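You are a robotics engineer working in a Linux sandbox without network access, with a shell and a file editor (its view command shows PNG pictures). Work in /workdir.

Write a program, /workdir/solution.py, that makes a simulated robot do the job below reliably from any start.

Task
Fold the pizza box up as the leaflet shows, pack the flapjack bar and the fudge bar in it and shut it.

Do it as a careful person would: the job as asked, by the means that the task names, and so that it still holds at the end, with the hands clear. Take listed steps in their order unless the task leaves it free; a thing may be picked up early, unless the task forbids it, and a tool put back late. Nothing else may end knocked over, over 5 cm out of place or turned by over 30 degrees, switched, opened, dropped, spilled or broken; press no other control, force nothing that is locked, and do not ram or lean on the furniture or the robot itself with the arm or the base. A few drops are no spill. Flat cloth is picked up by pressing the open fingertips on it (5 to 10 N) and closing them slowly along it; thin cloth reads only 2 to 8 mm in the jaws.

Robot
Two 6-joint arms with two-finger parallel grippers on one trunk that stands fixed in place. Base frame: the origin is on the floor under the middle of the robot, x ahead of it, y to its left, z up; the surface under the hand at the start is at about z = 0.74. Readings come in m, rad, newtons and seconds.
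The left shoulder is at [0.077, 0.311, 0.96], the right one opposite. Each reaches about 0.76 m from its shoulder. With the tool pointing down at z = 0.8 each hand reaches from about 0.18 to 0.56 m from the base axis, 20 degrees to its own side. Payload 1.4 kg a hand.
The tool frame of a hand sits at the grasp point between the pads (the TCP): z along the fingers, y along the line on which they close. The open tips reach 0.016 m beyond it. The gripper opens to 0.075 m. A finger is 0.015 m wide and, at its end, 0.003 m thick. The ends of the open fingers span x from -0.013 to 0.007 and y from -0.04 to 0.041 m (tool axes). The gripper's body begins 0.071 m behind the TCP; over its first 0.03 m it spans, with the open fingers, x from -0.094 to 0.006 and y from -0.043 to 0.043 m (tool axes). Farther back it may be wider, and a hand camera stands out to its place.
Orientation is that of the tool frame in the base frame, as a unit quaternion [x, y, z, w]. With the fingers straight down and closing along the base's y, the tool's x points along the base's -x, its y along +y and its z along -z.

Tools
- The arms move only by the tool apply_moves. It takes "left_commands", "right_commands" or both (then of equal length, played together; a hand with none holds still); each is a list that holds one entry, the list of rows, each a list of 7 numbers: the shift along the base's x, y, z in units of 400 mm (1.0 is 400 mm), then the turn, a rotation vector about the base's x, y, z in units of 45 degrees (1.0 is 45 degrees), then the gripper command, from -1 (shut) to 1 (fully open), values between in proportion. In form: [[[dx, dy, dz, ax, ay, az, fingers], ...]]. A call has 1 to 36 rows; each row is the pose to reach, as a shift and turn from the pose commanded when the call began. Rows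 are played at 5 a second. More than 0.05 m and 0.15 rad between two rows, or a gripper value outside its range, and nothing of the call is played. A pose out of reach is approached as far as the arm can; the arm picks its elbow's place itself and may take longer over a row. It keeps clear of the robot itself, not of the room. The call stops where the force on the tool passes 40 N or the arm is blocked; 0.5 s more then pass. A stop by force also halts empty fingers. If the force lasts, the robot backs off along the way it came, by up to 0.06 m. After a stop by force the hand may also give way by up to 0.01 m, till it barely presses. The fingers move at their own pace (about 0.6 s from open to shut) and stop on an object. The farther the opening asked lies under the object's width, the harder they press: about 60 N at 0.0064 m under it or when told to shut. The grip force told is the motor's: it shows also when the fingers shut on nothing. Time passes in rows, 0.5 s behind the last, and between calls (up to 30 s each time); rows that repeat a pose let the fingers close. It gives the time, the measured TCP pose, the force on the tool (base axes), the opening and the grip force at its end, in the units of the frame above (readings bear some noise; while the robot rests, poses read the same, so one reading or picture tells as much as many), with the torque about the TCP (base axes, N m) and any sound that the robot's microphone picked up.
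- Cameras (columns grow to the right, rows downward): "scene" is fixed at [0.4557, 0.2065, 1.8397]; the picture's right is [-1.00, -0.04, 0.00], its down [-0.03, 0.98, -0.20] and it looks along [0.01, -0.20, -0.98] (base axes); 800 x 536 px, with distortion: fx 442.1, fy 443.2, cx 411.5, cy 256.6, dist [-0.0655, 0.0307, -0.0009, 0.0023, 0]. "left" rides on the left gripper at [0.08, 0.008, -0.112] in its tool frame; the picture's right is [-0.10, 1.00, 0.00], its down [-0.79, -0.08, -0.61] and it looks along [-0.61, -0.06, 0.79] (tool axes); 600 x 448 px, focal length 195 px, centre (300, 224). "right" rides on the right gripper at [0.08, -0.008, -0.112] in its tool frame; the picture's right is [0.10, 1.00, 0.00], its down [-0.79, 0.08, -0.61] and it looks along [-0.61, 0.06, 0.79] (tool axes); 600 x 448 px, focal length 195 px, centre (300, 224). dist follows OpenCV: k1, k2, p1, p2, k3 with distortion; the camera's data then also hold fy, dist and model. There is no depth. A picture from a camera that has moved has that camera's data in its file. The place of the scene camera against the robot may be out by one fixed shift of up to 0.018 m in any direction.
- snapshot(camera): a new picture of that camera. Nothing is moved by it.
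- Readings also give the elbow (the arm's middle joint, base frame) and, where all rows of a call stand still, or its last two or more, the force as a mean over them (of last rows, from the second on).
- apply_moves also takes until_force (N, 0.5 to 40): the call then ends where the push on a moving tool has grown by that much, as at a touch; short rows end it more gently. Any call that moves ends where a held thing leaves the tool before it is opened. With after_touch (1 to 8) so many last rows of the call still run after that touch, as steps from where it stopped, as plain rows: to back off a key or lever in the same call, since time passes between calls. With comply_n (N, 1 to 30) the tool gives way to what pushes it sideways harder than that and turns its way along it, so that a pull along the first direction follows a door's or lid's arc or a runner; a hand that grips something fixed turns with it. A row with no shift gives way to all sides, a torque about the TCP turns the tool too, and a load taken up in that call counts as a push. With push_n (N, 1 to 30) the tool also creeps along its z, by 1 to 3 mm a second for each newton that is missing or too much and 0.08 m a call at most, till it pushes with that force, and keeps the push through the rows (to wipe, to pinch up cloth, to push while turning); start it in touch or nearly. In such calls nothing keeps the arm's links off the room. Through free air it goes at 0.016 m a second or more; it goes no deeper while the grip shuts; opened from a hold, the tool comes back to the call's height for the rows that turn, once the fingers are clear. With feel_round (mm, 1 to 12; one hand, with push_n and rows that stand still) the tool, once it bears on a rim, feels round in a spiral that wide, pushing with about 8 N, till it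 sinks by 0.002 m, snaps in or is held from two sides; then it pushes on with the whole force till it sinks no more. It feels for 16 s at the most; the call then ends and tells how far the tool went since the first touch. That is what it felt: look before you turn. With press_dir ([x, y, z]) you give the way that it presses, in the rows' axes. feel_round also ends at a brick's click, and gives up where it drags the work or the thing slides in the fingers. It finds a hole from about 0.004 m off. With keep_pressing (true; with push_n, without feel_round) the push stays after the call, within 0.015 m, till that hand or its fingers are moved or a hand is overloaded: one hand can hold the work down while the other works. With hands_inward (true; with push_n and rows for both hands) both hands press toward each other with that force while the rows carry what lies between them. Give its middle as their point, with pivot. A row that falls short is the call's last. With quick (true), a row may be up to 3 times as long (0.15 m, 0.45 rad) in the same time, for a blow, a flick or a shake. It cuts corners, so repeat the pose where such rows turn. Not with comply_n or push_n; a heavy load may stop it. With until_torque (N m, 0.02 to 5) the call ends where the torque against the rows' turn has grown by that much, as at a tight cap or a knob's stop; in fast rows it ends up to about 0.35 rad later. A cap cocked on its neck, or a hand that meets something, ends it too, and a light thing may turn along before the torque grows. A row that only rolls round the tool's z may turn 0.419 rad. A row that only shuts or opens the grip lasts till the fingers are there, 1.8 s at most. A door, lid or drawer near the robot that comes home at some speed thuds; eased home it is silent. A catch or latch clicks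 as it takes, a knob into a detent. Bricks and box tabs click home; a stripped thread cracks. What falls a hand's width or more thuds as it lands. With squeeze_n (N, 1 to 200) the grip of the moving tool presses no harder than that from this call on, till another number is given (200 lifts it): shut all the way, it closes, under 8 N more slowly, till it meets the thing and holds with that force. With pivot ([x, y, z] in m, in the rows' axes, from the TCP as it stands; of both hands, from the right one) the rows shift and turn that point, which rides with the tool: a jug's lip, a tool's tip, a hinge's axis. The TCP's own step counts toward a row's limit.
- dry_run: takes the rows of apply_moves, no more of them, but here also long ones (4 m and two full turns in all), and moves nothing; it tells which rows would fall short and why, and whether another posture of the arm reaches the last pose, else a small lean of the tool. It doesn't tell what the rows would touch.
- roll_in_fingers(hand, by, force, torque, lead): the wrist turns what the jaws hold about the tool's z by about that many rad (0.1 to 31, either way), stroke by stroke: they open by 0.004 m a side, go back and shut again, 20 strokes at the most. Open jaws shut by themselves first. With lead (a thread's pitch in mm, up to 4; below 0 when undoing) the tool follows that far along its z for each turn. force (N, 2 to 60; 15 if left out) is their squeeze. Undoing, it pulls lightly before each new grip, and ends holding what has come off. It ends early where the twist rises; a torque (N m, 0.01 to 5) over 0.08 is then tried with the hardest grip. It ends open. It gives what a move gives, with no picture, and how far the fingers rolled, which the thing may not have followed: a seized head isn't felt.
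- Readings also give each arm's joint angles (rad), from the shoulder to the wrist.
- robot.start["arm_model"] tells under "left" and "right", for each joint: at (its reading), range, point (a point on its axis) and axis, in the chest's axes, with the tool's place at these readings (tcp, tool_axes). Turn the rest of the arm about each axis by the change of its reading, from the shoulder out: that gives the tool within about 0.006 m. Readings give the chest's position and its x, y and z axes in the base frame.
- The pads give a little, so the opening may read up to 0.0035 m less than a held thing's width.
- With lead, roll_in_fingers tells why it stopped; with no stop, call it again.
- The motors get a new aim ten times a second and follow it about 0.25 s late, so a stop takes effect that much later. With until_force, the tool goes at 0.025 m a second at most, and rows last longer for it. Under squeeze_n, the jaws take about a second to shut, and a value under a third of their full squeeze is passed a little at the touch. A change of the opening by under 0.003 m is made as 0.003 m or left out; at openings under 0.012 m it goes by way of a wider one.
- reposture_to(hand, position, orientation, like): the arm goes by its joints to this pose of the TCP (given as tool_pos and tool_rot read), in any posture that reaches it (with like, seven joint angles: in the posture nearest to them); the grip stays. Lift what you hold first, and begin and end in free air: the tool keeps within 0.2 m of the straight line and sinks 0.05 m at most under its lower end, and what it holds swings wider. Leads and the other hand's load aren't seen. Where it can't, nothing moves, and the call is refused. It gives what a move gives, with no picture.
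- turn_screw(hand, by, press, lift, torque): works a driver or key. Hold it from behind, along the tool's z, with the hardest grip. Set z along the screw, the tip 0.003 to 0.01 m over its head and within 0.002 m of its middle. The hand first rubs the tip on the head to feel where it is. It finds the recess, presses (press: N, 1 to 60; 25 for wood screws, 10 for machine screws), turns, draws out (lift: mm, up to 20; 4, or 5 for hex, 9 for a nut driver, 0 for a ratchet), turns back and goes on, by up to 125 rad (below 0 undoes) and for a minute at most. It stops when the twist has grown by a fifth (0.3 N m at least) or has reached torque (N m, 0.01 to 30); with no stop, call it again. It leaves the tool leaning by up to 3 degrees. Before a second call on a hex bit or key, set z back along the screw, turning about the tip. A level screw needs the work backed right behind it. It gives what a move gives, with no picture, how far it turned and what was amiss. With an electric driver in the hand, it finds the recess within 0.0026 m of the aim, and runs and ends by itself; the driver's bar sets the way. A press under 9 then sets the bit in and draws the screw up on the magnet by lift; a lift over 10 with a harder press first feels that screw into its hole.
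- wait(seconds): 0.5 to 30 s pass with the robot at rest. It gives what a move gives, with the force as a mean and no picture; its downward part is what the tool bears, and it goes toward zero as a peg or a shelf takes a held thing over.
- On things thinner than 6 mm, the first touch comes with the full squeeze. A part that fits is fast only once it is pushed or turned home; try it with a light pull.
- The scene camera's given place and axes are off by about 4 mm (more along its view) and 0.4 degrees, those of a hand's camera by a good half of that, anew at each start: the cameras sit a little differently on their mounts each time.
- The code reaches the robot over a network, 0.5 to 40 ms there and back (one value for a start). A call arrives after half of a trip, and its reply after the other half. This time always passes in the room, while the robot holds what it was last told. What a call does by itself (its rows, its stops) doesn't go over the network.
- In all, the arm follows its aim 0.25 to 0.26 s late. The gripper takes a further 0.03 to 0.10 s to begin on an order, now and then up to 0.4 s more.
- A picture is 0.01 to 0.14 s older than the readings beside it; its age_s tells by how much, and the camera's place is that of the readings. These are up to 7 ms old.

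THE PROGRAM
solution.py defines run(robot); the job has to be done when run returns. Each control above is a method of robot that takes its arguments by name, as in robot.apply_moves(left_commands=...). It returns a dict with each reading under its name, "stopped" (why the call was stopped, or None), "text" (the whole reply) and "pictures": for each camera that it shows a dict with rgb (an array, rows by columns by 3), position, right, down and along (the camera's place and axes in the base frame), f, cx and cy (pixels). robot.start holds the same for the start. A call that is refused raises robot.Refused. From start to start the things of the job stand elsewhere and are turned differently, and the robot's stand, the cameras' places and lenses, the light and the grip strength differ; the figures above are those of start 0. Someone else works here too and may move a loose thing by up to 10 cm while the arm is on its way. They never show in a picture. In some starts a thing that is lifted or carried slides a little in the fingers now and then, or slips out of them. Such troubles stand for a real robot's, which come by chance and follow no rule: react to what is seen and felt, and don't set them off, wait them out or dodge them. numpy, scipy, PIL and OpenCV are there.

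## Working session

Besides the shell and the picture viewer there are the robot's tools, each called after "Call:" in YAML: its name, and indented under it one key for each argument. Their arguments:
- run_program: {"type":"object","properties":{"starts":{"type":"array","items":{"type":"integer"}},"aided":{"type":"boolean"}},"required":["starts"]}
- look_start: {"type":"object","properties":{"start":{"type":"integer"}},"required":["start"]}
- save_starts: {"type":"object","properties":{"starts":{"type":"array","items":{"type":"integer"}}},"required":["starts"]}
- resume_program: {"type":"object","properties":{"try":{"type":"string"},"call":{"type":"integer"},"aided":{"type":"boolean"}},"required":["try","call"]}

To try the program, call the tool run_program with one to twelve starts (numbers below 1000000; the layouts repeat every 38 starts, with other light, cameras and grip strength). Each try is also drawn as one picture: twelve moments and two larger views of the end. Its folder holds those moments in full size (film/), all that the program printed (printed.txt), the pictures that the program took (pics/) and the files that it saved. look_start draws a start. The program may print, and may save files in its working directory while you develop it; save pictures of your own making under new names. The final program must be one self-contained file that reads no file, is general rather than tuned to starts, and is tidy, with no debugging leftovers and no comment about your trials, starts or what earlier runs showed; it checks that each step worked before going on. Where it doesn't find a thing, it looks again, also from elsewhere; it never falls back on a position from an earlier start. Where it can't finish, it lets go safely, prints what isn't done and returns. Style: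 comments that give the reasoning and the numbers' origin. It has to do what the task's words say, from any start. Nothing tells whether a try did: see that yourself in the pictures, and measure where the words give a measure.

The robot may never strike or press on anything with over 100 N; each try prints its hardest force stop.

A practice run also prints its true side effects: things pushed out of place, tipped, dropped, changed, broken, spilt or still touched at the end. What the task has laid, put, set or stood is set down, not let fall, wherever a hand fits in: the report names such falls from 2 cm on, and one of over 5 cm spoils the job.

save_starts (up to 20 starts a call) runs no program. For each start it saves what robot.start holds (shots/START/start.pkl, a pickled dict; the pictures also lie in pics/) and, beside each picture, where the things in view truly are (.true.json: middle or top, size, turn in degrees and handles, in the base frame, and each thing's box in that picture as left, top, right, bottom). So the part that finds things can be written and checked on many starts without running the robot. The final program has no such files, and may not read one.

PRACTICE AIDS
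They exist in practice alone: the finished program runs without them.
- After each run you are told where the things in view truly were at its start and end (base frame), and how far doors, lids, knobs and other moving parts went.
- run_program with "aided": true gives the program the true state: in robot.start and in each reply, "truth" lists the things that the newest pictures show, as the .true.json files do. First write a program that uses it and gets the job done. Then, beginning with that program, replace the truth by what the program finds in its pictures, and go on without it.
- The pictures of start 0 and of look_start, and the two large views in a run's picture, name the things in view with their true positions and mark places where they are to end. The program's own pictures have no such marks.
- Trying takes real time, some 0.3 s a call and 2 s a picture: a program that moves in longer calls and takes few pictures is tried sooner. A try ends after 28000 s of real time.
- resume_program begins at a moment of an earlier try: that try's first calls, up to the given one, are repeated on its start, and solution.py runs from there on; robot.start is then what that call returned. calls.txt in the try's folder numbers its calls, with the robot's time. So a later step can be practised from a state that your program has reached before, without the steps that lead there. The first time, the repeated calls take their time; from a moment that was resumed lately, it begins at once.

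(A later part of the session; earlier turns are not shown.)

```bash
cd /workdir; cat src/d_room.py src/e_move.py src/e_watch.py
```

```text
# ---------------------------------------------------------------- what the arms must keep clear of
def _hand_balls():
    balls=[]
    for z,x0,x1,r in((14,-4,3,2),(7,-7,2,2.7),(-1,-11,1,3.7),(-10,-18,0,5),(-20,-27,-1,6),(-31,-44,-2,7.5),(-43,-72,-4,9),(-57,-84,-6,12)):
        for x in np.linspace(x0,x1,int((x1-x0)/(1.5*r+3))+2): balls+=[(x,s*r,z,r,s) for s in(1,-1)]
    balls+=[(x,s*19,-55,8,s) for x in(-89,-1) for s in(1,-1)]+[(x,y,-74,15,0) for x in(-80,-57,-33,-10) for y in(-28,0,28)]
    balls+=[(-44,0,z,29,0) for z in(-105,-128,-150)]+[(x,0,-124,8,0) for x in(0,18,36,54)]+[(80,0,-118,20,0)]
    return np.array(balls,float)
BALLS=_hand_balls()
# link (upper arm, forearm, wrist), offset across it, offset along it from its far joint, radius
LINKS=np.array([(0,-10,-198,45),(0,-10,-132,45),(0,-10,-66,45),(0,-12,5,62),(1,-58,-240,55),(1,-47,-190,40),(1,-35,-145,33),(1,-24,-100,33),(1,-12,-55,37),(1,0,-3,48),
                (2,-4,-54,46),(2,-8,0,31),(2,-44,7,28),(2,-70,-19,32),(2,-72,9,31)])
LINK_R=LINKS[:,3]
RADII=np.r_[BALLS[:,3],LINK_R]
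FINGER=np.r_[BALLS[:,4],LINK_R*0]
DEPTH=np.r_[16-BALLS[:,2],LINK_R*0+300]
BIG=(RADII>=7.5)|(DEPTH<3)
def arm_balls(h,q,w):
    p,R,pts,ax=forward(h,q); c=BALLS[:,:3].copy(); c[:,1]+=BALLS[:,4]*w/2
    along=np.diff(pts[1:5],axis=0)/[[UPPER],[FORE],[WRIST]]; x,y,_=ax[1]; across=along@[[0,0,-y],[0,0,x],[y,-x,0]]; k=LINKS[:,0]
    return np.vstack([p+c@R.T,pts[2+k]+across[k]*LINKS[:,1:2]+along[k]*LINKS[:,2:3]])
def obstacle(*arms):
    """The larger balls of an arm in one or more postures, as rows of x, y, z and radius."""
    return np.vstack([np.c_[P,RADII][BIG] for P in arms])
def apart(P,other): return float(((cdist(P[BIG],other[:,:3])-other[:,3]).min(1)-RADII[BIG]).min())
def block(centre,yaw,half):
    """The six faces of an upright block, as rows of outward normal and offset."""
    N=np.r_[rot(Z,yaw).T,-rot(Z,yaw).T]; return np.c_[N,-N@centre-np.r_[half,half]]
def beyond(P,faces):
    """Distance of points from solids given by their faces (one column for each solid); negative within."""
    e=(P@faces[...,:3].reshape(-1,3).T+faces[...,3].ravel()).reshape(*P.shape[:-1],-1,6)
    return np.sqrt((np.maximum(e,0)**2).sum(-1))+np.minimum(e.max(-1),0)
CHEST=block([0,0,829],0,[162,390,29])
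def _edges():
    out=np.zeros((len(POLY),8,3)); out[:,:,2]=-1e3
    for i,P in enumerate(POLY):
        E=np.roll(P,-1,0)-P; n=np.c_[E[:,1],-E[:,0]]/np.linalg.norm(E,axis=1)[:,None]; out[i,:len(P)]=np.c_[n,-(n*P).sum(1)]
    return out
EDGES=_edges()
class Card:
    """The box in one state, ready for distance checks."""
    def __init__(s,state):
        F=state.frames(); s.R=np.array([F[n][0] for n in NAMES]); s.t=np.array([F[n][1] for n in NAMES])
    def gaps(s,P):
        L=(P[None]-s.t[:,None])@s.R
        out=np.maximum((L[...,:2]@EDGES[:,:,:2].transpose(0,2,1)+EDGES[:,None,:,2]).max(2),0)
        return np.hypot(out,L[...,2])-THICK/2
SOFT=FINGER!=0
CARD_MARGIN=RADII+np.where(DEPTH>200,14,np.where(SOFT,3,8))
class Room:
    """The table's near edge (heading of its inward normal, distance), the leaflet and the bars (x, y, heading)."""
    def __init__(s,edge,leaflet,bars):
        s.edge,s.leaflet,s.bars=edge,leaflet,bars; s.cache={}
    def on_table(s,P): return P@heading(s.edge[0])-s.edge[1]
    def solids(s,but=None):
        """The faces of the chest, the leaflet and the bars."""
        key=tuple(tuple(place) for n,place in s.bars.items() if n!=but)
        if key not in s.cache:
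            foot=np.array([*s.leaflet[:2],TABLE]); back=heading(s.leaflet[2]); stand=block(foot+100*back,s.leaflet[2],[100,SHEET[0]/2,SHEET[2]])
            slope=unit(Z*SHEET[1]-back*SHEET[2]); stand[3]=[*slope,-slope@foot]
            s.cache[key]=np.array([CHEST,stand]+[block([x,y,TABLE],yaw,[BAR[0]/2,BAR[1]/2,BAR[2]+THICK]) for x,y,yaw in key])
        return s.cache[key]
    def spare(s,P,card,touch=None,bar=None):
        """The least clearance (mm) beyond what errors of pose may use up. With `touch`, the fingers may meet the table and those panels."""
        gaps=card.gaps(P)-CARD_MARGIN; table=P[:,2]-TABLE-RADII-10*~SOFT
        if touch is not None:
            for n in touch: gaps[NAMES.index(n),SOFT]=np.inf
            table[DEPTH<25]=np.inf
        solid=(beyond(P,s.solids(bar))-RADII[:,None]).min(0)
        return float(min(gaps.min(),table.min(),(solid-[14,20,6,6][:len(solid)]).min()))
FRICTION=np.radians([0.27,0.8,0.5,0.4,0.47,0.45])
STIFF=np.array([80,80,80,40,10,10.])
OTHER={'left':'right','right':'left'}
class Stuck(Exception):
    """A step can't go on as planned."""
class Lost(Stuck):
    """The box isn't where or as it was believed to be."""
class Pt:
    """A way point: tool point `at` is at p; R tool axes; w opening; f force the tool is to put on things; grip: opening asked for"""
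    def __init__(s,p,R,w,at=TIP,f=(0,0,0),grip=None):
        s.R=R; s.w=w; s.at=np.array(at,float); s.f=np.array(f,float); s.tcp=np.array(p,float)-R@s.at; s.grip=w if grip is None else grip
    def point(s,at=None): return s.tcp+s.R@(s.at if at is None else at)
    def but(s,shift=(0,0,0),w=None,f=None,grip=None):
        return Pt(s.point()+shift,s.R,s.w if w is None else w,s.at,s.f if f is None else f,grip if grip is not None or w is not None else s.grip)
def finger(sign,w): return TIP+[0,sign*w/2,0]
def between(a,b,step,spin=6.):
    pa,pb=a.point(b.at),b.point(); d=rotvec(b.R@a.R.T)
    n=max(1,int(np.ceil(max(np.linalg.norm(pb-pa)/step,np.linalg.norm(b.tcp-a.tcp)/36,np.degrees(np.linalg.norm(d))/spin,np.linalg.norm(b.f-a.f)/6,abs(b.w-a.w)/max(step*1.5,6))-1e-6)))
    return [Pt(pa+(pb-pa)*t,turn(d*t)@a.R,a.w+(b.w-a.w)*t,b.at,a.f+(b.f-a.f)*t,a.grip+(b.grip-a.grip)*t) for t in np.arange(1,n+1)/n]
def pose_of(h,q,w): return Pt(*forward(h,q)[:2],w,np.zeros(3))
def rest_pose(h,swing=20): return Pt(shoulder(h)+heading(swing*SIDE[h])*215+Z*15,pointing(swing*SIDE[h]),OPEN)
def pressing(h,q,pt):
    """How far the joints' aims must lie beyond q, so that the soft arm puts the way point's force on things."""
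    p,R,pts,ax=forward(h,q); return np.cross(ax,p+R@pt.at-pts)@pt.f/1000/STIFF
def span(q): return (UPPER+FORE)*np.cos((q[2]-FORE_BEND)/2)
def ease(q):
    """Room left in the joints, in mm of the same worth as clearance. The wrist sags by some degrees, and the arm gives way when more than 502 mm are asked for between shoulder and wrist."""
    return float(min(150*min((np.minimum(q-Q_LOW,Q_HIGH-q)-[0.05,0.05,0,0.1,0.15,0.1]).min(),2.45-q[2]),2*(502-span(q))))
MOST_LAG=0.17
SHORT=r'(left|right) hand out of reach[^:]*: row (\d+).*?short by ([\d.]+) m and ([\d.]+) rad'
class Body:
    def __init__(s,robot):
        s.robot=robot; s.last=robot.start; s.est=Belief(robot.start); s.room=None
        s.cmd={h:s.read(h) for h in HANDS}; s.aim={h:s.here(h) for h in HANDS}
        s.lead={h:np.zeros(6) for h in HANDS}; s.bias={h:np.zeros(6) for h in HANDS}; s.fric={h:FRICTION.copy() for h in HANDS}
        s.q={h:inverse(h,*s.read(h)) for h in HANDS}; s.lost=set(); s.holding={}; s.clicks=0
        s.tries=Counter(); s.packed={}; s.locked=False; s.doubts=s.outcomes=(); s.checked=False
    def read(s,h): return np.array(s.last[h+'_tool_pos'])*1000,Rotation.from_quat(s.last[h+'_tool_rot']).as_matrix()
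    def width(s,h): return s.last[h+'_width']*1000
    def here(s,h):
        p,R=s.est.true(h,*s.read(h)); return Pt(p,R,min(s.width(h),OPEN),np.zeros(3))
    def balls(s,h,pt=None):
        pt=pt or s.aim[h]; return arm_balls(h,inverse(h,pt.tcp,pt.R),pt.w)
    def bulk(s,h,*pts):
        """An arm as an obstacle to the other one. The robot's own check goes by the poses that are asked for, so these count too."""
        postures=[]
        for pt in pts or [s.aim[h]]: motor=s.est.joints(h,pt.tcp,pt.R,1); postures+=[s.balls(h,pt),arm_balls(h,motor+pressing(h,motor,pt),pt.w)]
        return obstacle(*postures)
    def spare(s,h,pt,card,touch=None,other=None,bar=None):
        q=inverse(h,pt.tcp,pt.R)
        if ease(q)<-40 or span(q)>UPPER+FORE-0.01: return min(ease(q),-28)-np.linalg.norm(forward(h,q)[0]-pt.tcp)
        motor=s.est.joints(h,pt.tcp,pt.R,1)
        if ease(motor)<-15: return ease(motor)
        lag=pressing(h,motor,pt) if pt.f.any() else np.zeros(6)
        return min(ease(motor),500*(MOST_LAG-abs(lag[1])),s.clearance(arm_balls(h,q,pt.w),arm_balls(h,motor+lag,pt.w),card,touch,other,bar))
    def clearance(s,true,asked,card,touch=None,other=None,bar=None):
        room=min(s.room.spare(true,card,touch,bar),(beyond(asked,CHEST[None])[:,0]-RADII).min()-4)
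        return room if other is None else min(room,apart(true,other)-6,apart(asked,other)-10)
    def path(s,h,pts,step=30.,spin=6.):
        out=[s.aim[h]]
        for p in pts: out+=between(out[-1],p,step,spin)
        return out[1:]
    def row(s,h,pt):
        q=s.est.joints(h,pt.tcp,pt.R); s.lead[h]=np.clip(s.lead[h]+(q-s.q[h])/0.003,-1,1); s.q[h]=q
        lag=pressing(h,q,pt); lag/=max(abs(lag[1])/(MOST_LAG-0.008),1)
        p,R,_,_=forward(h,np.clip(q+lag+s.fric[h]*s.lead[h]+s.bias[h],Q_LOW+0.02,Q_HIGH-0.02))
        return p,R,pt
    def play(s,paths,free=False,again=0,carry_on=False,**kw):
        rows={h:[s.row(h,p) for p in v] for h,v in paths.items()}; n=max(len(v) for v in rows.values())
        rows={h:v+v[-1:]*(n-len(v)) for h,v in rows.items()}
        i=shortfalls=0
        while i<n:
            out=[]; index=[]; prev={h:s.cmd[h] for h in rows}
            while i<n:
                d={h:(rows[h][i][0]-prev[h][0],rotvec(rows[h][i][1]@prev[h][1].T)) for h in rows}
                k=int(max(max(np.linalg.norm(a)/48,np.linalg.norm(b)/0.144) for a,b in d.values()))+1
                if out and (len(out)+k>36 or any(np.trace(rows[h][i][1]@s.cmd[h][1].T)<-0.7 for h in rows)): break
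                for t in np.arange(1,k+1)/k: out.append({h:(prev[h][0]+d[h][0]*t,turn(d[h][1]*t)@prev[h][1],rows[h][i][2]) for h in rows})
                prev={h:rows[h][i][:2] for h in rows}; index+=[i]*k; i+=1
            args={h+'_commands':[[[*((r[h][0]-s.cmd[h][0])/400).tolist(),*(rotvec(r[h][1]@s.cmd[h][1].T)/(np.pi/4)).tolist(),float(np.clip(2*r[h][2].grip/OPEN-1,-1,1))] for r in out]] for h in rows}
            was={h:s.read(h) for h in rows}
            s.last=s.robot.apply_moves(**args,**kw); s.note()
            short={h:(int(k),1000*float(far),float(turned)) for h,k,far,turned in re.findall(SHORT,s.last['text'])}
            end=min([len(out)]+[k for k,_,_ in short.values()])
            for h in rows:
                before=out[end-2][h] if end>1 else s.cmd[h]; s.cmd[h]=out[end-1][h][:2]; s.aim[h]=out[end-1][h][2]; p,R=s.read(h)
                s.est.moved(h,np.linalg.norm(p-was[h][0])/120+np.linalg.norm(rotvec(R@was[h][1].T))/0.7+0.03)
                if h in short:
                    s.lost.add(h); (p,R),(_,far,turned)=s.cmd[h],short[h]
                    s.cmd[h]=(p+unit(before[0]-p)*far,turn(unit(rotvec(before[1]@R.T))*turned)@R)
            if s.last['stopped']:
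                for h in rows: s.cmd[h]=s.read(h); s.halt(h)
                at=re.search(r'row (\d+)',s.last['stopped'])
                if not(again and at and ('limit' in s.last['stopped'] or carry_on and 'left the tool' in s.last['stopped'])): return False
                again-=1; i=index[min(int(at.group(1)),len(index))-1]
            elif short:
                shortfalls+=1; i=index[end-1]+1
                if shortfalls>10 or max(far for _,far,_ in short.values())>(25 if i==n else 50):
                    for h in rows: s.halt(h)
                    raise Stuck('an arm cannot follow its way')
        if free:
            for h in rows:
                if h in s.lost or np.linalg.norm(s.read(h)[0]-forward(h,s.q[h])[0])>25: s.resync(h); continue
                e=np.clip(s.q[h]-inverse(h,*s.read(h)),-0.02,0.02); e[1:4]*=ramp(s.q[h][2],0.6,1.0)
                s.bias[h]+=0.25*e; s.fric[h]=np.clip(s.fric[h]+0.2*e*s.lead[h],0.4*FRICTION,2*FRICTION)
        return True
    def halt(s,h):
        """Take the pose where the hand has stopped as its aim."""
        grip=s.aim[h].grip; s.aim[h]=s.here(h); s.aim[h].grip=grip; s.q[h]=inverse(h,*s.read(h)); s.lead[h]*=0
    def note(s): s.clicks+=s.last['text'].count('click')
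    def wait(s,seconds): s.last=s.robot.wait(seconds=seconds); s.note()
    def go(s,h,*pts,step=30.,spin=6.,**kw): return s.play({h:s.path(h,pts,step,spin)},**kw)
    def resync(s,h):
        """After a stop the robot's commanded pose is unknown; a move by the joints sets it anew."""
        p,R,_=s.row(h,s.aim[h])
        try: s.last=s.robot.reposture_to(hand=h,position=(p/1000).tolist(),orientation=Rotation.from_matrix(R).as_quat().tolist(),like=list(s.last[h+'_joint angles']))
        except s.robot.Refused: return
        s.cmd[h]=(p,R); s.lost.discard(h); s.note()
    def route(s,h,goal):
        """Poses that lead by the joints from the present pose to the goal, directly or over higher ones, and their clearance."""
        start=s.aim[h]; card=Card(s.est.box()); other=s.bulk(OTHER[h]); ik=lambda p:inverse(h,p.tcp,p.R)
        a,z=ik(start),ik(goal); home=ik(rest_pose(h))
        def raised(q,by): return q+np.array([0,-0.3,0.05,0.05,0,0])*by
        def tucked(q): return np.r_[q[0],home[1:5],q[5]]
        vias=[[],[raised((a+z)/2,0.5)]]+[[raised(a,k),raised(z,k)] for k in(0.35,0.8,1.4)]+[[raised(a,k),tucked(a),tucked(z),raised(z,k)] for k in(0,0.4,0.9)]+[[raised(a,k),home,raised(z,k)] for k in(0,0.4,0.9)]
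        best=(-np.inf,None); ends=[s.spare(h,p,card,None,other) for p in(start,goal)]
        for via in vias:
            qs=[a]
            for q in via+[z]:
                n=int(max(abs(q-qs[-1])/[0.07,0.07,0.09,0.12,0.12,0.135]))+1; qs+=list(np.linspace(qs[-1],q,n+1)[1:])
            k=np.arange(len(qs)); ws=start.w+(goal.w-start.w)*np.minimum(k/min(k[-1],5),1)
            need=np.minimum(14,np.minimum(ends[0]-2+3*k,ends[1]-2+3*k[::-1]))
            lack=np.inf
            for q,w,m in zip(qs,ws,need):
                motor=s.est.joints(h,*forward(h,q)[:2],1); lack=min(lack,s.clearance(arm_balls(h,q,w),arm_balls(h,motor,w),card,None,other)-m,300*joint_margin(q))
                if lack<best[0]: break
            if lack>best[0]: best=(lack,[pose_of(h,q,w) for q,w in zip(qs[1:-1],ws[1:-1])]+[goal])
            if lack>=0: break
        return best
    def at_rest(s,h): return np.linalg.norm(s.aim[h].tcp-rest_pose(h).tcp)<5
    def travel(s,h,goal):
        if h in s.lost and s.here(h).point(TIP)[2]>TABLE+25: s.halt(h); s.resync(h)
        lack,pts=s.route(h,goal)
        if lack<-14 and not s.at_rest(OTHER[h]) and not s.aim[OTHER[h]].f.any():
            s.play({OTHER[h]:s.route(OTHER[h],rest_pose(OTHER[h]))[1]}); lack,pts=s.route(h,goal)
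        if lack<-14: raise Stuck('no clear way for the %s arm'%h)
        return s.play({h:pts},free=True,squeeze_n=200)
    def look(s,name):
        r=s.robot.snapshot(camera=name); tell(r)
        vw=s.est.view(name,r['pictures'][name],None if name=='scene' else s.read(name)); vw.room=s.room
        for h in HANDS: vw.hide(s.balls(h,s.here(h)),RADII*np.where(DEPTH>200,0.85,1))
        return vw
DICE=np.random.default_rng(0)
def search(score,*ranges,draws=150):
    """The best arguments for score(): random draws from the ranges (lists are choices), then smaller and smaller steps from the best."""
    dice=DICE
    def draw(near=None,size=1):
        return [(r[dice.integers(len(r))] if near is None else near[i]) if isinstance(r,list) else dice.uniform(*r) if near is None
                else float(np.clip(near[i]+dice.normal()*size*(r[1]-r[0]),*r)) for i,r in enumerate(ranges)]
    found=sorted(((score(*x),x) for x in(draw() for _ in range(draws))),key=lambda f:-f[0])[:3]
    for k in range(draws):
        i=k%3 if k<draws//2 else int(np.argmax([f[0] for f in found])); x=draw(found[i][1],0.15*(1-k/draws)+0.015); v=score(*x)
        if v>found[i][0]: found[i]=(v,x)
    return max(found,key=lambda f:f[0])
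# ---------------------------------------------------------------- keeping track of the box
CAMERA,GAZE=np.array([80.,0,-112]),unit([-0.2,0,0.98])
def place_of(st): return np.array([*st.c[:2],azimuth(st.R[:,0])])
def placed(st,place): return State([*place[:2],TABLE],rot(Z,place[2]),st.ang)
def way(a,b):
    """The change of place and heading from a to b."""
    return np.array([b[0]-a[0],b[1]-a[1],wrap(b[2]-a[2])])
def leaning(h,p,tilt,side,roll):
    """Tool axes at p: fingers tilted away from the shoulder, tilted sideways, and rolled."""
    az=azimuth(p-shoulder(h)); return rot(heading(az),side)@pointing(az,tilt,roll)
def observe(b,camera,steady=True,options=({},)):
    """Take a picture and bring the belief up to date. Each option gives the ranges that some creases may now have; the one that fits best is taken.
    With `steady`, a box that has moved ends the step, whose plan no longer holds."""
    before=b.est.box(); vw=b.vw=b.look(camera); prior=b.est; prior.loosen(creases=0.7); found=[]
    for wide in(False,True):
        for ranges in(*options,*(d for d in b.doubts if d not in options)):
            est=copy.deepcopy(prior)
            for name,(low,high) in ranges.items(): est.expect(name,(low+high)/2,(high-low)/4.5+1)
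            if wide: est.loosen(place=15,yaw=5,creases=5)
            seen=est.see(vw,(30,20,12,8,5,4,3),tries=8) if wide else est.see(vw)
            found.append((vw.score if seen else -1e6*(1+(seen is False))-len(found),seen,est))
            if seen and vw.share>0.8 and vw.miss<0.12*vw.count: break
        _,seen,b.est=max(found,key=lambda f:f[0])
        if seen is not False: break
    record(b,vw,seen); st=b.est.box()
    if seen is False: raise Lost('the box is not as expected')
    if steady and np.linalg.norm(way(place_of(before),place_of(st))*[1,1,3])>25: raise Stuck('the box has moved')
    if steady and max(abs(st.ang[n]-before.ang[n]) for n in HINGES)>25: raise Stuck('a crease has given way')
    return st
def go_to_view(b,h,target,rolls=(-100,100),eyes=()):
    """Bring the hand's camera to where the target shows above the fingers, away from the places in `eyes`."""
    card=Card(b.est.box()); other=b.bulk(OTHER[h])
    def pose(dx,dy,z,*lean):
        p=np.array([target[0]+dx,target[1]+dy,TABLE+z]); return Pt(p,leaning(h,p,*lean),OPEN)
    def score(*x):
        pt=pose(*x); eye=pt.point(CAMERA); sight=(target-eye)@pt.R; off=np.degrees(np.arccos(np.clip(unit(sight)@GAZE,-1,1)))
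        novel=min([np.linalg.norm(eye-e) for e in eyes]+[150])
        return min(b.spare(h,pt,card,None,other),22)-0.25*max(off-8,0)-0.04*abs(np.linalg.norm(sight)-220)-0.05*np.hypot(*x[3:5])+0.08*novel
    b.travel(h,pose(*search(score,(-170,170),(-170,170),(80,190),(-15,45),(-25,25),rolls)[1]))
def panel_middle(st,name):
    R,t=st.frames()[name]; return t+R[:,:2]@POLY[NAMES.index(name)].mean(0)
def review(b,h):
    """See which of the outcomes (options as for observe) a step has had; look from elsewhere while a crease is unclear."""
    options=b.outcomes or({},); b.est.loosen(place=6,yaw=2,creases=1.5); eyes=[]; st=observe(b,h,False,options); b.outcomes=()
    for _ in range(4):
        unsure=[n for n in options[0] if b.est.doubt(n)>(4 if len(eyes)<2 else 7) and n!='top']
        if not unsure: break
        eyes.append(b.vw.p); go_to_view(b,h,panel_middle(st,max(unsure,key=b.est.doubt)),eyes=eyes); st=observe(b,h,False)
    return st
def take_stock(b):
    """See what has come of a step that was broken off."""
    target=panel_middle(b.est.box(),next(iter(b.outcomes[0]),'base')); h='left' if target[1]>0 else 'right'
    b.travel(OTHER[h],rest_pose(OTHER[h])); go_to_view(b,h,target); b.est.loosen(place=10,yaw=4); review(b,h)
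def scene_views(b):
    """Pictures of the scene camera, with the arms swung further aside each time, as they may hide what is looked for."""
    for swing in(20,65,-10):
        for h in HANDS:
            pt=rest_pose(h,swing)
            if np.linalg.norm(b.aim[h].tcp-pt.tcp)>5: b.go(h,pt,free=True)
        yield b.look('scene')
def calibrate(b,hands=HANDS):
    """Two pictures of the box with the wrist rolled either way tell a hand's errors from its camera's."""
    views=[]
    for h in hands:
        for rolls in((-75,-30),(30,75)):
            st=b.est.box(); go_to_view(b,h,st.c+st.R[:,0]*(50 if h=='left' else -60),rolls); seen=b.est.see(vw:=b.look(h),(30,20,12,8,5,4,3),tries=10); record(b,vw,seen); views.append(vw)
        b.travel(h,rest_pose(h))
    return views
def survey(b):
    """Find the blank, the bars, the leaflet and the table's edge."""
    finders={'blank':(0.6,lambda vw:find_box(vw,b.est.box(),np.arange(0,360,8))),'leaflet':(0.9,find_leaflet),**{n:(0.5,lambda vw,n=n:find_bar(vw,n)) for n in BARS}}
    found={n:(-np.inf,) for n in finders}; views=[]; b.est.locate((400,-130,0),30)
    for vw in scene_views(b):
        views.append(vw)
        for n,(enough,find) in finders.items():
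            if found[n][0]<enough: found[n]=max(found[n],find(vw))
        if all(found[n][0]>=finders[n][0] for n in finders): break
    log('survey',len(views),*('%s %.2f %s'%(n[:4],v[0],I(v[1:])) for n,v in found.items()))
    if found['blank'][0]<0.15: raise Stuck('the blank was not found')
    views+=[b.look(h) for h in HANDS]; b.est.locate(found['blank'][1:],8)
    b.room=Room(find_edge(views)[1:],found['leaflet'][1:],{n:found[n][1:] for n in BARS if found[n][0]>0.25})
    b.est.see(views[-3]); record(b,views[-3],None); views=views[:-2]+calibrate(b); b.room.edge=find_edge(views)[1:]; log('edge',I(b.room.edge))
def refind(b):
    """With the arms out of the way, find the box wherever it has got to, then see it from near."""
    st=b.est.box(); best=(-np.inf,)
    for vw in scene_views(b):
        for ranges in(*(b.outcomes or[{}]),*b.doubts):
            guess=st.copy(); guess.ang.update({n:np.mean(r) for n,r in ranges.items()})
            best=max(best,(*find_box(vw,guess,place_of(st)[2]+np.arange(-48,49,8)),ranges),key=lambda f:f[0])
        if best[0]>0.5: break
    log('refind %.2f'%best[0],I(best[1:4]),best[4])
    for n,free in zip(HINGES,b.est.free):
        low,high=best[4].get(n,(st.ang[n]-7,st.ang[n]+7))
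        if free and abs(low+high)>6: b.est.expect(n,(low+high)/2,(high-low)/4.5+1)
    if best[0]>0.1: b.est.locate(best[1:4],8)
    calibrate(b,['right'])
```

```bash
cd /workdir; cat src/f_fold.py
```

```text
KEEP,GIVE=0.65,12.
# flap: the crease it turns about, its length, where along the crease the fingers may go
FLAPS={'side+':('side+',53.,(-70,70)),'side-':('side-',53.,(-70,70)),'wing+':('wing+',45.3,(-285,-208)),'wing-':('wing-',45.3,(-285,-208)),
       'flap':('flap',44.9,(-52,52)),'inner':('top',59.2,(-24,24)),'front':('front',59.,(-60,60))}
def crease_frame(st,name,along=0):
    """A point of the crease, and the direction across it, away from the parent panel."""
    parent,p,d,_=PANELS[name]; R,t=st.frames()[parent]; d=np.array([*d,0.]); p=np.array([*p,0.])+abs(d[[1,0,2]])*along
    return t+R@p,R@d
def with_angles(st,angles):
    st=st.copy(); st.ang.update(angles); return st
def bent(name,angle): return {'top':angle/2,'inner':angle/2} if name=='inner' else {name:angle}
def bend(st,name): return st.ang['top']+st.ang['inner'] if name=='inner' else st.ang[name]
def arc(r,degrees): return r*heading(degrees)[:2]
class Jaws:
    """A hand whose jaws close across a level crease. Places are (out from the crease, up from the card's middle); lean > 0 tips the hand the way the flap folds."""
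    def __init__(s,st,crease,h,sign,along,pitch):
        s.h,s.sign=h,sign; s.p,out=crease_frame(st,crease,along); s.out=unit(out*[1,1,0]); s.axis=cross(s.out,Z); s.p[2]=TABLE+THICK/2
        y=s.out*sign; s.R=rot(y,pitch)@np.array([cross(y,-Z),y,-Z]).T; s.tip=TIP-X*10*ramp(s.R[2,0],-0.1,0.1)
    def pose(s,which,place,lean,w,f=(0,0),grip=None):
        """which: -1 puts the inner fingertip at the place, 1 the outer one, 0 the point between them."""
        return Pt(s.p+s.out*place[0]+Z*place[1],rot(s.axis,lean)@s.R,w,s.tip+Y*which*s.sign*w/2,s.out*f[0]+Z*f[1],grip)
    def pin(s,d,lean,w,press=0,grip=None,up=0,both=False):
        return s.pose(both-1,[-d,THICK/2+up]+arc(both*w/2,lean),lean,w,(0,-press),grip)
    def place(s,p): return np.array([(p-s.p)@s.out,p[2]-s.p[2]])
def rate(b,h,keys,other=None):
    """The worth of a hand's key poses: their least clearance, which counts for little beyond 12 mm."""
    m=np.inf
    for pt,card,touch in keys:
        m=min(m,b.spare(h,pt,card,touch,other))
        if m<-15: return m
    return min(m,12)+0.1*min(m,40)
# ---------------------------------------------------------------- folding a flap with one hand
FLAT_LEAN,MOST_LEAN=-2.2,46.
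def pinch_steps(L,d,start,goal,lean0=0.):
    """(flap angle, lean of the hand, opening) while one fingertip pins the card d inside the crease and the other carries the flap's edge round."""
    out=[]; A=np.array([-d,THICK/2]); lean=lean0
    for th in np.r_[np.arange(start,goal,1.),goal]:
        E=arc(L,th)-A; psi,far=azimuth(E),np.linalg.norm(E)
        if not out: overlap=far*np.sin(np.radians(psi-lean0))
        stuck=psi-np.degrees(np.arcsin(min(overlap/far,1)))
        lean=max(lean,min(max(min(stuck,lean+1) if th-lean<58 else lean0,th-78 if th>78 else lean0),MOST_LEAN))
        if lean>=MOST_LEAN and th-lean<40: out.append((th,lean,out[-1][2])); break
        w=max(far*np.cos(np.radians(psi-lean))+THICK/2*abs(np.sin(np.radians(th-lean))),0)
        if th>90+lean: w=(d*np.sin(np.radians(th))+THICK)/np.sin(np.radians(th-lean))
        out.append((th,lean,w))
    return np.array(out)
def farthest(name): return {'inner':28,'side+':36,'side-':36}.get(name,40)
def plan_pinch(b,st,name,draws=100):
    crease,L,span=FLAPS[name]; now=bend(st,name); touch=(name,crease,PANELS[crease][0])+('fear+','fear-')*(name=='inner')
    cards=[Card(with_angles(st,bent(name,a))) for a in(now,max(now,45),135)]
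    def score(h,sign,along,pitch):
        J=Jaws(st,crease,h,sign,along,pitch); d=OPEN-7-L
        keys=[(J.pin(d,MOST_LEAN,62,21),cards[1],touch),(J.pin(6,FLAT_LEAN,OPEN,27),cards[0],touch),(J.pin(20,0,OPEN,up=70),cards[0],touch),(J.pin(farthest(name),MOST_LEAN,20,21),cards[2],touch)]
        if name=='inner': keys=[(J.pin(10,42,60,21),cards[1],touch),*keys[1:3]]
        return rate(b,h,keys)-0.12*abs(pitch)-abs(along-np.mean(span))*0.02+min(b.room.on_table(J.p-J.out*15)-10,0)
    return search(score,list(HANDS),[1,-1],span,(-40,40),draws=draws)
def rest_angle(farthest): return KEEP*(farthest-GIVE)
def pinch_pass(b,name,how,goal,squeeze,hold):
    """Fold the flap toward `goal` once and let it go. Returns how far it can have gone."""
    crease,L,_=FLAPS[name]; st=b.est.box(); J=Jaws(st,crease,*how); h=J.h; now=max(bend(st,name),0); low=now<LOW; lean=FLAT_LEAN
    d=6 if low else min(OPEN-7-L*np.cos(np.radians(now)),farthest(name)); S=pinch_steps(L,d,now,goal,lean); w0=min(S[0,2]+(11 if low else 14),OPEN)
    high=L*np.sin(np.radians(now))+12; above=J.pin(d,lean,w0,up=high); press=24 if low else 21
    if np.linalg.norm(b.aim[h].point(above.at)-above.point())>60 or np.trace(b.aim[h].R.T@above.R)<2.8: b.travel(h,J.pin(d,lean,w0,up=high+20))
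    b.go(h,above,step=15,free=True,squeeze_n=200)
    off=(above.point()-b.here(h).point(above.at))*[0.7,0.7,0]
    def down(w,force,grip=None): return J.pin(d,FLAT_LEAN,w,force,grip,-3,low).but(off,grip=grip)
    rows=b.path(h,[down(w0,0)],step=12); rows+=rows[-1:]+between(rows[-1],down(w0,press+3*low),12); rows+=rows[-1:]
    rows+=between(rows[-1],down(S[0,2],press+3*low,S[0,2]-20),2.7); rows+=rows[-1:]*3
    caught=True
    if low:
        b.play({h:rows},again=2,squeeze_n=squeeze); rows=[]; rep(b,h,'catch'); caught=b.width(h)>L-9 and b.last[h+'_finger_force']>5
        if caught: d=max(b.width(h)+1-L,1); S=pinch_steps(L,d,now,goal,lean)
    if caught:
        t=np.r_[0,np.cumsum(np.maximum(abs(np.diff(S[:,1]))/np.where(S[1:,1]<(22 if low else 8),3.5,6),abs(np.diff(S[:,2]))/4))+1e-6]
        for k in np.linspace(0,t[-1],int(t[-1])+2)[1:]:
            th,lean,w=(np.interp(k,t,S[:,i]) for i in range(3)); grip=max(w-20+12*ramp(th,100,135),0)
            rows.append(J.pin(d,lean,w,press,grip,up=-3-lean/12).but(off*low,grip=grip))
        b.play({h:rows},again=2,carry_on=S[-1,0]>100,squeeze_n=squeeze); rep(b,h,'d%.0f %s'%(d,I(S[-1])))
        if b.last[h+'_finger_force']>3 or S[-1,0]>100: b.wait(hold)
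    high=max(high,L*np.sin(np.radians(min(rest_angle(S[-1,0]+20),90)))+14)
    b.go(h,J.pin(d,lean,OPEN,press*0.5),J.pin(d,lean*0.6*(not low),OPEN,3),J.pin(d,0,OPEN,up=high),step=15,spin=8,squeeze_n=200,again=1,carry_on=True)
    return S[-1,0]+(8 if low else 25) if caught else 25
LOW=10
def fold_flap(b,name,how,least,most=145):
    """Pinch the flap up, further each time, until it rests at `least` degrees."""
    def spread(low,high):
        low,high=low-4,max(high,low+5); top=0.2*(low+high)
        return {name:(low-top,high-top),'top':(top-3,top+3)} if name=='inner' else {name:(low,high)}
    h=how[0]; make_way(b,OTHER[h]); let_go(b,h)
    b.travel(h,Jaws(b.est.box(),FLAPS[name][0],*how).pin(15,0,OPEN,up=30+40*(name=='inner' or bend(b.est.box(),name)>15))); st=observe(b,h)
    for _ in range(5):
        now=bend(st,name)
        if now>=least: return
        goal,squeeze,hold=(50,17,2) if now<LOW else (70,10,2) if now<22 else (145,11,2 if now<38 else 4)
        b.outcomes=(spread(now,rest_angle(goal+25)),)
        b.outcomes=(spread(now,rest_angle(pinch_pass(b,name,how,min(goal,most),squeeze,hold))),); st=review(b,h)
# ---------------------------------------------------------------- holding the card down
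RIM=((89,89),(-55,55),52)
def hold_pose(st,h,u,v,z,tilt,side,roll,up=0,press=0):
    """Shut fingertips on the card, or a little apart on the front wall's rim, which then lies between them."""
    p=st.c+st.R@[u,v,THICK]; R=leaning(h,p,tilt,side,roll)
    return Pt(p+Z*(z+up),R,3*(z>0),TIP-X*10*ramp(R[2,0],-0.1,0.1),-Z*press)
def plan_hold(b,st,h,patch,cards,other,draws=100,press=18):
    """The best way for a hand to press somewhere on the patch (range of u, range of v, height). A hold that it has already is kept if it will do."""
    *spans,z=patch; touch=('front','top','inner','fear+','fear-','flap') if z else ('base','back','lid','front')
    def score(u,v,*lean):
        pt=hold_pose(st,h,u,v,z,*lean,press=press); m=rate(b,h,[(pt,cards[0],touch)],other); tilt=np.hypot(*lean[:2])
        if m>-15: m=min(m,rate(b,h,[(pt,c,touch) for c in cards[1:]]+[(pt.but(Z*(35 if z else 65),f=(0,0,0)),cards[0],())],other if z else None))
        return m-0.05*tilt-0.25*max(tilt-24,0)-0.01*abs(lean[2])-0.02*abs(v-np.mean(spans[1]))+min(b.room.on_table(pt.point())-20,0)
    now=b.holding.get(h)
    if now and now[2]==z and all(lo<=x<=hi for x,(lo,hi) in zip(now,spans)) and score(*now[:2],*now[3:])>4: return score(*now[:2],*now[3:]),now
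    value,(u,v,*lean)=search(score,*spans,(-30,40),(-30,30),(-100,100),draws=2*draws)
    return value,[u,v,z,*lean]
def best_pair(b,st,options,draws):
    """The best way to share the work: (score, working hand's arguments, holding hand's). Each option is a plan for the working hand: its score, its arguments, its key poses from where the work begins, and the patch to be held."""
    best=(-np.inf,None,None)
    for value,how,keys,patch in sorted(options,key=lambda f:-f[0]-2*(OTHER[f[1][0]] in b.holding)):
        if value<-15 and best[1] is None: best=(value,how,None)
        if value<max(best[0],-15) or best[0]>10: continue
        h=how[0]; q0,q1=(inverse(h,p.tcp,p.R) for p in(rest_pose(h),keys[0][0]))
        other=np.r_[b.bulk(h,*(k[0] for k in keys)),obstacle(*(arm_balls(h,q0+(q1-q0)*t,OPEN) for t in(0.4,0.7)))]
        held=plan_hold(b,st,OTHER[h],patch,list(dict.fromkeys(k[1] for k in keys)),other,draws)
        best=max(best,(min(value,held[0]+3),how,held[1]),key=lambda f:f[0])
    return best
def let_go(b,h):
    if h not in b.holding: return
    g=OTHER[h]; pt=b.aim[h].but(f=(0,0,0)); up=pt.but(Z*65)
    if apart(b.balls(h,up),b.bulk(g))<20: b.travel(g,rest_pose(g))
    del b.holding[h]; b.go(h,pt,up,step=20)
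def come_clear(b):
    """End all pushing, and lift both hands off the work together, so that neither gets in the other's way; then draw them apart."""
    b.holding={}; eased={}
    for h in HANDS: pt=b.here(h); eased[h]=pt.but(w=max(pt.w,20))
    lift=max(TABLE+85-min(pt.point(TIP)[2] for pt in eased.values()),0); near=apart(b.balls('left'),b.bulk('right'))<60
    raised={h:pt.but(Z*lift) for h,pt in eased.items() if near or lift>10 and pt.point(TIP)[2]<TABLE+75}
    parted={h:pt.but(unit((shoulder(h)-pt.tcp)*[1,1,0])*55) for h,pt in raised.items() if near}
    for poses in({h:eased[h] for h in raised},raised,parted):
        with suppress(Stuck):
            if poses: b.play({h:b.path(h,[pt],step=14) for h,pt in poses.items()},squeeze_n=200,again=1,carry_on=True)
def make_way(b,h):
    let_go(b,h)
    if not b.at_rest(h): b.travel(h,rest_pose(h))
def take_hold(b,h,how):
    """Have the other hand hold the box for hand h. 18 N on the card gives 10 N of friction, twice what a fold takes."""
    g=OTHER[h]; let_go(b,h)
    if b.holding.get(g)==how: return
    make_way(b,h); let_go(b,g); rim=how[2]>0; b.travel(g,hold_pose(b.est.box(),g,*how,up=35 if rim else 65)); st=observe(b,g)
    over=hold_pose(st,g,*how,up=7); shift=follow(b,g,[over],step=14,most=10)
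    if rim: shift=settle(b,g,over,shift,most=10)
    pt=hold_pose(st,g,*how,press=14 if rim else 18).but(shift*[1,1,0]); b.holding[g]=how; b.go(g,pt,pt,pt,again=1); rep(b,g,'hold')
def follow(b,h,pts,shift=None,step=9,most=25,**kw):
    """Go through the poses, aiming off by `shift`; return the shift that also makes up for the error now left."""
    shift=np.zeros(3) if shift is None else shift
    b.go(h,*(p.but(shift,grip=p.grip) for p in pts),step=step,again=1,carry_on=True,**kw); err=pts[-1].point()-b.here(h).point(pts[-1].at); b.err=err; b.err_t=b.last['time_s']
    shift=shift+0.9*err; return shift*min(1,most/np.linalg.norm(shift))
def settle(b,h,pt,shift,times=2,**kw):
    for _ in range(times):
        if np.linalg.norm(b.err)>2.5: shift=follow(b,h,[pt,pt],shift,**kw)
    return shift
# ---------------------------------------------------------------- folding a flap with two hands
def scoop_pose(J,L,angle,start,lean,gap=0,force=(0,0)):
    """The outer pad behind a flap that stood at `start`: the flap's edge bears on the pad until the flap is the steeper of the two, then the fingertip bears on the flap. `force` is (toward the crease, round it)."""
    face=max(angle,90+lean); overlap=np.interp(angle,[35,80],[min(L*np.sin(np.radians(start))+THICK/2,14),14])
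    tip=arc(L,angle)-arc(overlap,face)+arc(THICK/2*np.cos(np.radians(face-angle))+3*ramp(angle,95,150),face-90)
    return J.pose(1,tip+[gap,0],lean,34,arc(-force[0],angle)+arc(force[1],angle+90))
def plan_scoop(b,st,name,goal,draws=100):
    crease,L,span=FLAPS[name]; now=st.ang[name]; cards=[Card(with_angles(st,{name:a})) for a in(now,min(goal,100),goal)]; touch=(name,PANELS[name][0])
    def keys(h,sign,along,pitch,lean):
        J=Jaws(st,crease,h,sign,along,pitch); first=scoop_pose(J,L,now,now,lean,gap=9)
        return [(first.but(Z*45),cards[0],()),(first,cards[0],touch),(scoop_pose(J,L,min(goal,100),now,lean),cards[1],touch),(scoop_pose(J,L,goal,now,lean),cards[2],touch)]
    def plan(h,part):
        def score(sign,along,pitch,lean): return rate(b,h,keys(h,sign,along,pitch,lean))-0.06*abs(pitch)-0.05*abs(lean+12)-0.2*max(45-now+lean,0)
        value,how=search(score,[1,-1],part,(-40,40),(-30,15),draws=draws//2)
        lo,hi=(-75,125 if st.ang['front']<5 else 60) if name[0]=='s' else (-290,-165)
        return value,[h]+how,keys(h,*how),((max(how[1]-reach,lo),min(how[1]+reach,hi)),(-68,68),0)
    cuts=np.linspace(*span,4); reach=110 if name[0]=='s' else 60
    return best_pair(b,st,[plan(h,tuple(cuts[i:i+2])) for h in HANDS for i in range(3)],draws)
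def scoop(b,name,plan,goal,force=0,seconds=5):
    """Push a flap that stands ajar round to `goal` and keep it there, while the other hand holds the box."""
    _,(*how,lean),hold=plan; h=how[0]; crease,L,_=FLAPS[name]; take_hold(b,h,hold)
    st=b.est.box(); now=st.ang[name]; b.travel(h,scoop_pose(Jaws(st,crease,*how),L,now,now,lean,gap=9).but(Z*45))
    st=observe(b,h); J=Jaws(st,crease,*how); begin=now=max(st.ang[name],0); free=min(goal,130)
    def pose(a,**k): return scoop_pose(J,L,a,now,lean,**k)
    def pushing(a): return pose(a,force=(np.interp(a,[25,60],[2,0]),np.interp(a,[0,90,150],[1,2.5,4])*min(0.3+(a-now)/40,1)))
    b.outcomes=({name:(max(now-5,20),105),**{n:(-50,8) if force else (st.ang[n]-6,st.ang[n]+6) for n in HINGES if PANELS[n][0]==name}},)
    shift=follow(b,h,[pose(now,gap=9)],step=14)
    for end in([85] if begin<70<95<free else [])+[free]:
        rows=[pushing(a) for a in np.linspace(begin,end,int(abs(end-begin)/8)+2)]; shift=follow(b,h,rows,shift*0.7,most=12); begin=end; rep(b,h,'at%d'%end)
    if goal>free:
        rows=[pushing(a) for a in np.linspace(free,goal,4)[1:]]
        if force:
            rows=[rows[0].but(shift*[1,1,0],f=-J.out*4.5-Z*4)]
            for down in range(8,force+1,4):
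                pt=pose(goal).but(shift*[1,1,0],f=-J.out*7-Z*down); b.go(h,*rows,pt,pt,step=6,again=1); rows=[]; rep(b,h,str(down))
                if b.here(h).point(pt.at)[2]<pt.point()[2]+1: break
        else: settle(b,h,rows[-1],follow(b,h,rows,shift*0.7,step=6,most=12),most=14)
    b.wait(seconds); rep(b,h,'held')
    back=min(max(rest_angle(goal),now),85); b.go(h,*[pose(a,force=(0,(a-100)/15)) for a in(130,105) if a<goal],pose(back,gap=6),pose(back,gap=6).but(Z*50),step=14,again=1,carry_on=True)
    review(b,h)
# ---------------------------------------------------------------- the ears
SHUT=BALLS[BALLS[:,4]!=0]
EAR_ARM=45.
def ear_touch(st,name,angle,h,tilt,side,roll,low,twist,lead):
    """Shut fingers against the outer face of an ear: the fingertip's place, the tool's axes, the way to push, and where on the ear they bear (from its crease, above the side's)."""
    su,sv=(1 if name[0]=='f' else -1),(1 if name[-1]=='+' else -1); F,t=with_angles(st,{name:angle}).frames()[name]; push=unit(F[:,2]*[1,1,0])
    R=rot(cross(push,Z),lead)@rot(Z,su*sv*twist*(70-angle))@leaning(h,st.c+st.R@[88.2*su,86.6*sv,0],tilt,side,roll)
    L=(SHUT[:,:3]-TIP+4*X)@R.T@F; r=SHUT[:,3]; along,up=EAR_ARM+su*L[:,0],low+sv*L[:,1]
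    deep=np.where((along<60+0.7*r)&(up<51+0.7*r),L[:,2]+r,-99); i=deep.argmax(); soft=np.exp((deep-deep[i])/1.5)
    return t+F@[(88.2+EAR_ARM)*su,(86.6+low)*sv,-deep[i]-THICK/2],R,push,soft@along/soft.sum(),soft@up/soft.sum(),deep[i]
def ear_pose(st,name,angle,*how,gap=0,up=0,push=0):
    p,R,n=ear_touch(st,name,angle,*how)[:3]; p[2]=max(p[2],TABLE+12)
    return Pt(p-n*gap+Z*up,R,0,TIP-4*X,n*push)
def plan_ear(b,st,name,goal=142,draws=100):
    touch=(name,'base','back','front'); start=st.ang[name]; stages=[a for a in(15,65,110,goal) if a>start]; cards=[Card(with_angles(st,{name:a})) for a in(start,*stages)]
    def keys(*how): return [(ear_pose(st,name,start,*how,gap=9,up=60),cards[0],()),(ear_pose(st,name,start,*how,gap=4),cards[0],touch),*((ear_pose(st,name,a,*how),c,touch) for a,c in zip(stages,cards[1:]))]
    def tipping(*how):
        """A push high on the ear and near its crease tips the side wall. Early in the sweep that jams the ear's corner on the floor, late it bends the wall back out."""
        bear=np.array([ear_touch(st,name,a,*how)[3:] for a in(max(start,10),130)])
        return [16*(start<45),6]@np.maximum(bear[:,1]/np.maximum(bear[:,0],10)-0.45,0)+0.25*np.maximum(bear[:,2]-12,0).sum()
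    def plan(h):
        score,how=search(lambda *x:rate(b,h,keys(h,*x))-tipping(h,*x)-0.04*np.hypot(*x[:2]),(-20,45),(-35,35),(-100,100),(11,28),(0,0.9),(0,25),draws=draws*3//2)
        return score,[h]+how,keys(h,*how),RIM if st.ang['front']>60 else ((-125,60) if name[0]=='f' else (-60,125),(-65,65),0)
    return best_pair(b,st,[plan(h) for h in HANDS],draws)
def fold_ear(b,name,plan,goal,seconds):
    """Sweep an ear round to `goal` with shut fingers, while the other hand holds the box."""
    _,how,hold=plan; h=how[0]; side=PANELS[name][0]; take_hold(b,h,hold)
    st=b.est.box(); b.travel(h,ear_pose(st,name,st.ang[name],*how,gap=9,up=60)); st=observe(b,h); start=last=st.ang[name]
    def pose(a,**k): return ear_pose(st,name,a,*how,**k)
    b.outcomes=({name:(start-10,125),**({} if b.locked else {side:(st.ang[side]-13,st.ang[side]+5)})},)
    shift=follow(b,h,[pose(start,gap=9,up=60),pose(start,gap=9,up=3)],step=14,most=10)
    for end in(a for a in(50,goal) if a>start):
        rows=[pose(a,push=0.5+1.5*max(a,0)/140,up=np.interp(a,[0,70,140],[0,4,-1])) for a in np.linspace(last,end,int((end-last)/10)+2)]
        shift=follow(b,h,rows,shift*0.7,step=15,most=10); last=end; rep(b,h,'at%d'%end)
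        if np.linalg.norm(b.err)>22: break
    else: settle(b,h,rows[-1],shift,most=12); b.wait(seconds); rep(b,h,'held')
    back=min(last-45,80); b.go(h,*(pose(a,push=1) for a in(140,120,100) if a<last-10),pose(back,gap=3,up=3),pose(back,gap=3,up=62),step=14,again=1,carry_on=True)
    review(b,h)
# ---------------------------------------------------------------- the front wall
def curled(total):
    """The three creases of the front as the inner wall goes round."""
    front=np.interp(total,[35,70,110,150,180,210,270],[0,10,42,72,82,87,90]); top=min(0.52*(total-front),90)
    return {'front':front,'top':top,'inner':total-front-top}
def curl_pose(J,total,scoop,gap=0,squeeze=0):
    a=curled(total); under=max(total,104+scoop); over=np.interp(total,[125,175,270],[29,18,24])
    tip=arc(53,a['front'])+arc(6.9,a['front']+a['top'])+arc(52.3,total)-arc(over,under)+arc(np.interp(total,[100,170],[3.5,1.3]),under-90)
    if tip[1]<0.5: tip+=arc((0.5-tip[1])/np.sin(np.radians(under)),under)
    force=[np.interp(total,[30,70,110,148,180,210,240,270],v) for v in([0,-3,-3.2,-1.8,0,-0.5,-2.5,-2.5],[0,1.2,-0.3,-2.2,-4.5,-6,-5,-3])]
    lean=np.interp(total,[85,140,215,270],[scoop,-15,-15,0])
    wall=(1.3-tip@arc(1,a['front']-90))/np.cos(np.radians(lean+90-a['front']))
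    w=np.interp(total,[100,150],[0,62]) if total<165 else min(wall+np.interp(total,[165,205],[24,0]),62)
    return J.pose(-1,tip+[gap,0],lean,w,force,w-squeeze)
ROLLED={'front':90,'top':82,'inner':97,'side+':89,'side-':89,'fear+':90,'fear-':90}
def about(angles,spread): return {n:(a-spread,a+spread) for n,a in angles.items()}
def plan_press(b,st,h,other,draws=100):
    st=with_angles(st,ROLLED); return plan_hold(b,st,h,((86,86),(-68,68),52),[Card(st)],other,draws,26)
def wedged(st): return st.ang['front']>75 and st.ang['front']+bend(st,'inner')>215
def plan_roll(b,st,draws=100):
    touch=('front','top','inner','fear+','fear-'); now=min(st.ang['front']+bend(st,'inner'),215); stages=[a for a in(110,165,215,270) if a>now]
    cards=[Card(st)]+[Card(with_angles(st,curled(a))) for a in stages]
    def keys(h,sign,along,pitch,scoop):
        J=Jaws(st,'front',h,sign,along,pitch); first=roll_start(J,st,scoop)
        return [(first.but(Z*50),cards[0],()),(first,cards[0],touch)]+[(curl_pose(J,a,scoop),c,touch) for a,c in zip(stages,cards[1:])]
    def plan(h,span):
        def worth(sign,along,pitch,scoop): return rate(b,h,keys(h,sign,along,pitch,scoop))-0.1*abs(pitch+20*sign*np.sign(along))-0.1*(scoop+40)-0.08*(45-abs(along))
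        score,how=search(worth,[1,-1],span,(-40,40),(-40,-22),draws=draws*2//3)
        if score>-15: score=min(score,plan_press(b,st,OTHER[h],b.bulk(h,Jaws(st,'front',h,*how[:3]).pose(0,(-3,10),0,9)),draws//2)[0]+3)
        return score,[h]+how,keys(h,*how),((-42,10),(-65,65),0)
    return best_pair(b,st,[plan(h,span) for h in HANDS for span in((-45,-20),(20,45))],draws)
def roll_start(J,st,scoop):
    """Where the fingers begin: before the inner wall's edge, or astride the wall if an earlier go has left it standing."""
    if st.ang['front']<30: return curl_pose(J,st.ang['front']+bend(st,'inner'),scoop,gap=18).but(f=(0,0,0))
    if wedged(st): return J.pose(1,(14,45),-10,68)
    return curl_pose(J,118,scoop,gap=18).but(f=(0,0,0))
def roll_over(b,plan):
    """Carry the inner wall's edge up, over the ears and down, then seat its tabs."""
    _,(*how,scoop),hold=plan; h=how[0]; take_hold(b,h,hold)
    st=b.est.box(); b.travel(h,roll_start(Jaws(st,'front',*how),st,scoop).but(Z*50)); st=observe(b,h)
    J=Jaws(st,'front',*how); last=min(st.ang['front']+bend(st,'inner'),118); clicks=max(b.clicks+1,2); loose={n:(72,92) for n in ROLLED if n[-1] in'+-'}
    b.outcomes=tuple({**about(dict(zip(('front','top','inner'),a)),spread),**loose} for a,spread in(((89,78,100),5),((86,60,88),10),((50,40,55),14),((25,25,35),14)))
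    shift=follow(b,h,[roll_start(J,st,scoop)],step=14)
    for a in() if wedged(st) else(80,115,148,180,205):
        if a>last: shift=follow(b,h,[curl_pose(J,t,scoop) for t in np.linspace(last,a,6)[1:]],shift*0.7,step=8 if a<100 else 3,most=12,squeeze_n=20); rep(b,h,str(a)); last=a
    shift=shift*[1,1,0]; heard=b.clicks
    for down in(12,18,24):
        wedge=[J.pose(1,(1.3,z),lean,35,(-2,-down*part)).but(shift) for z,lean,part in((34,-10,0.5),(22,-5,1),(13,0,1),(13,0,1))]; shut=J.pose(1,(1.3,13),0,9,(0,-5)).but(shift/2,grip=0)
        b.go(h,*wedge,step=4,again=3,carry_on=True,squeeze_n=20); rep(b,h,'down')
        b.go(h,*[shut]*6,step=5,again=2,carry_on=True,squeeze_n=55); rep(b,h,'hard')
        if b.width(h)<13: break
    try: seat_tabs(b,h,J,clicks)
    finally:
        if b.clicks>=heard+2: b.locked=True; b.est.fix(ROLLED); b.outcomes=({},)
    b.go(h,*[b.here(h).but(w=26)]*2,squeeze_n=200,again=1,carry_on=True); come_clear(b); make_way(b,OTHER[h]); st=review(b,h)
    if b.clicks>=2 and st.ang['front']+bend(st,'inner')>258: b.locked=True; b.est.fix(ROLLED)
def seat_tabs(b,h,J,clicks):
    """Squeeze the double wall until the tabs are over their slots, and have the other hand press them in."""
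    if not 5<b.width(h)<16: return
    g=OTHER[h]; clamp=J.pose(0,(J.place(b.here(h).point(J.tip))[0],10),0,9,(0,-8))
    for n,a in ROLLED.items(): b.est.expect(n,a,2)
    b.go(h,clamp,clamp,clamp,again=1,carry_on=True,squeeze_n=200); rep(b,h,'eased')
    pt=b.aim[g].but(f=(0,0,0)); del b.holding[g]; b.go(g,pt,pt.but(Z*65),step=20); value,how=plan_press(b,b.est.box(),g,b.bulk(h),200); log('press %.0f'%value,I(how))
    b.est.loosen(place=5,yaw=1.5); b.travel(g,hold_pose(b.est.box(),g,*how,up=35)); st=observe(b,g,steady=False)
    for u in(86,88.5,83.5):
        over=hold_pose(st,g,u,*how[1:],up=7); shift=settle(b,g,over,follow(b,g,[over],step=14,most=10),most=10)*[1,1,0]
        for f in(15,30):
            pt=hold_pose(st,g,u,*how[1:],press=f).but(shift); b.go(g,pt,pt,pt,again=1); rep(b,g,str(f))
        b.wait(1.5)
        if b.clicks<clicks: b.go(h,*[clamp.but(w=14)]*3,again=1,carry_on=True); rep(b,h,'loose')
        if b.clicks>=clicks: return b.go(g,over)
        b.go(h,*[clamp]*3); b.go(g,over)
```

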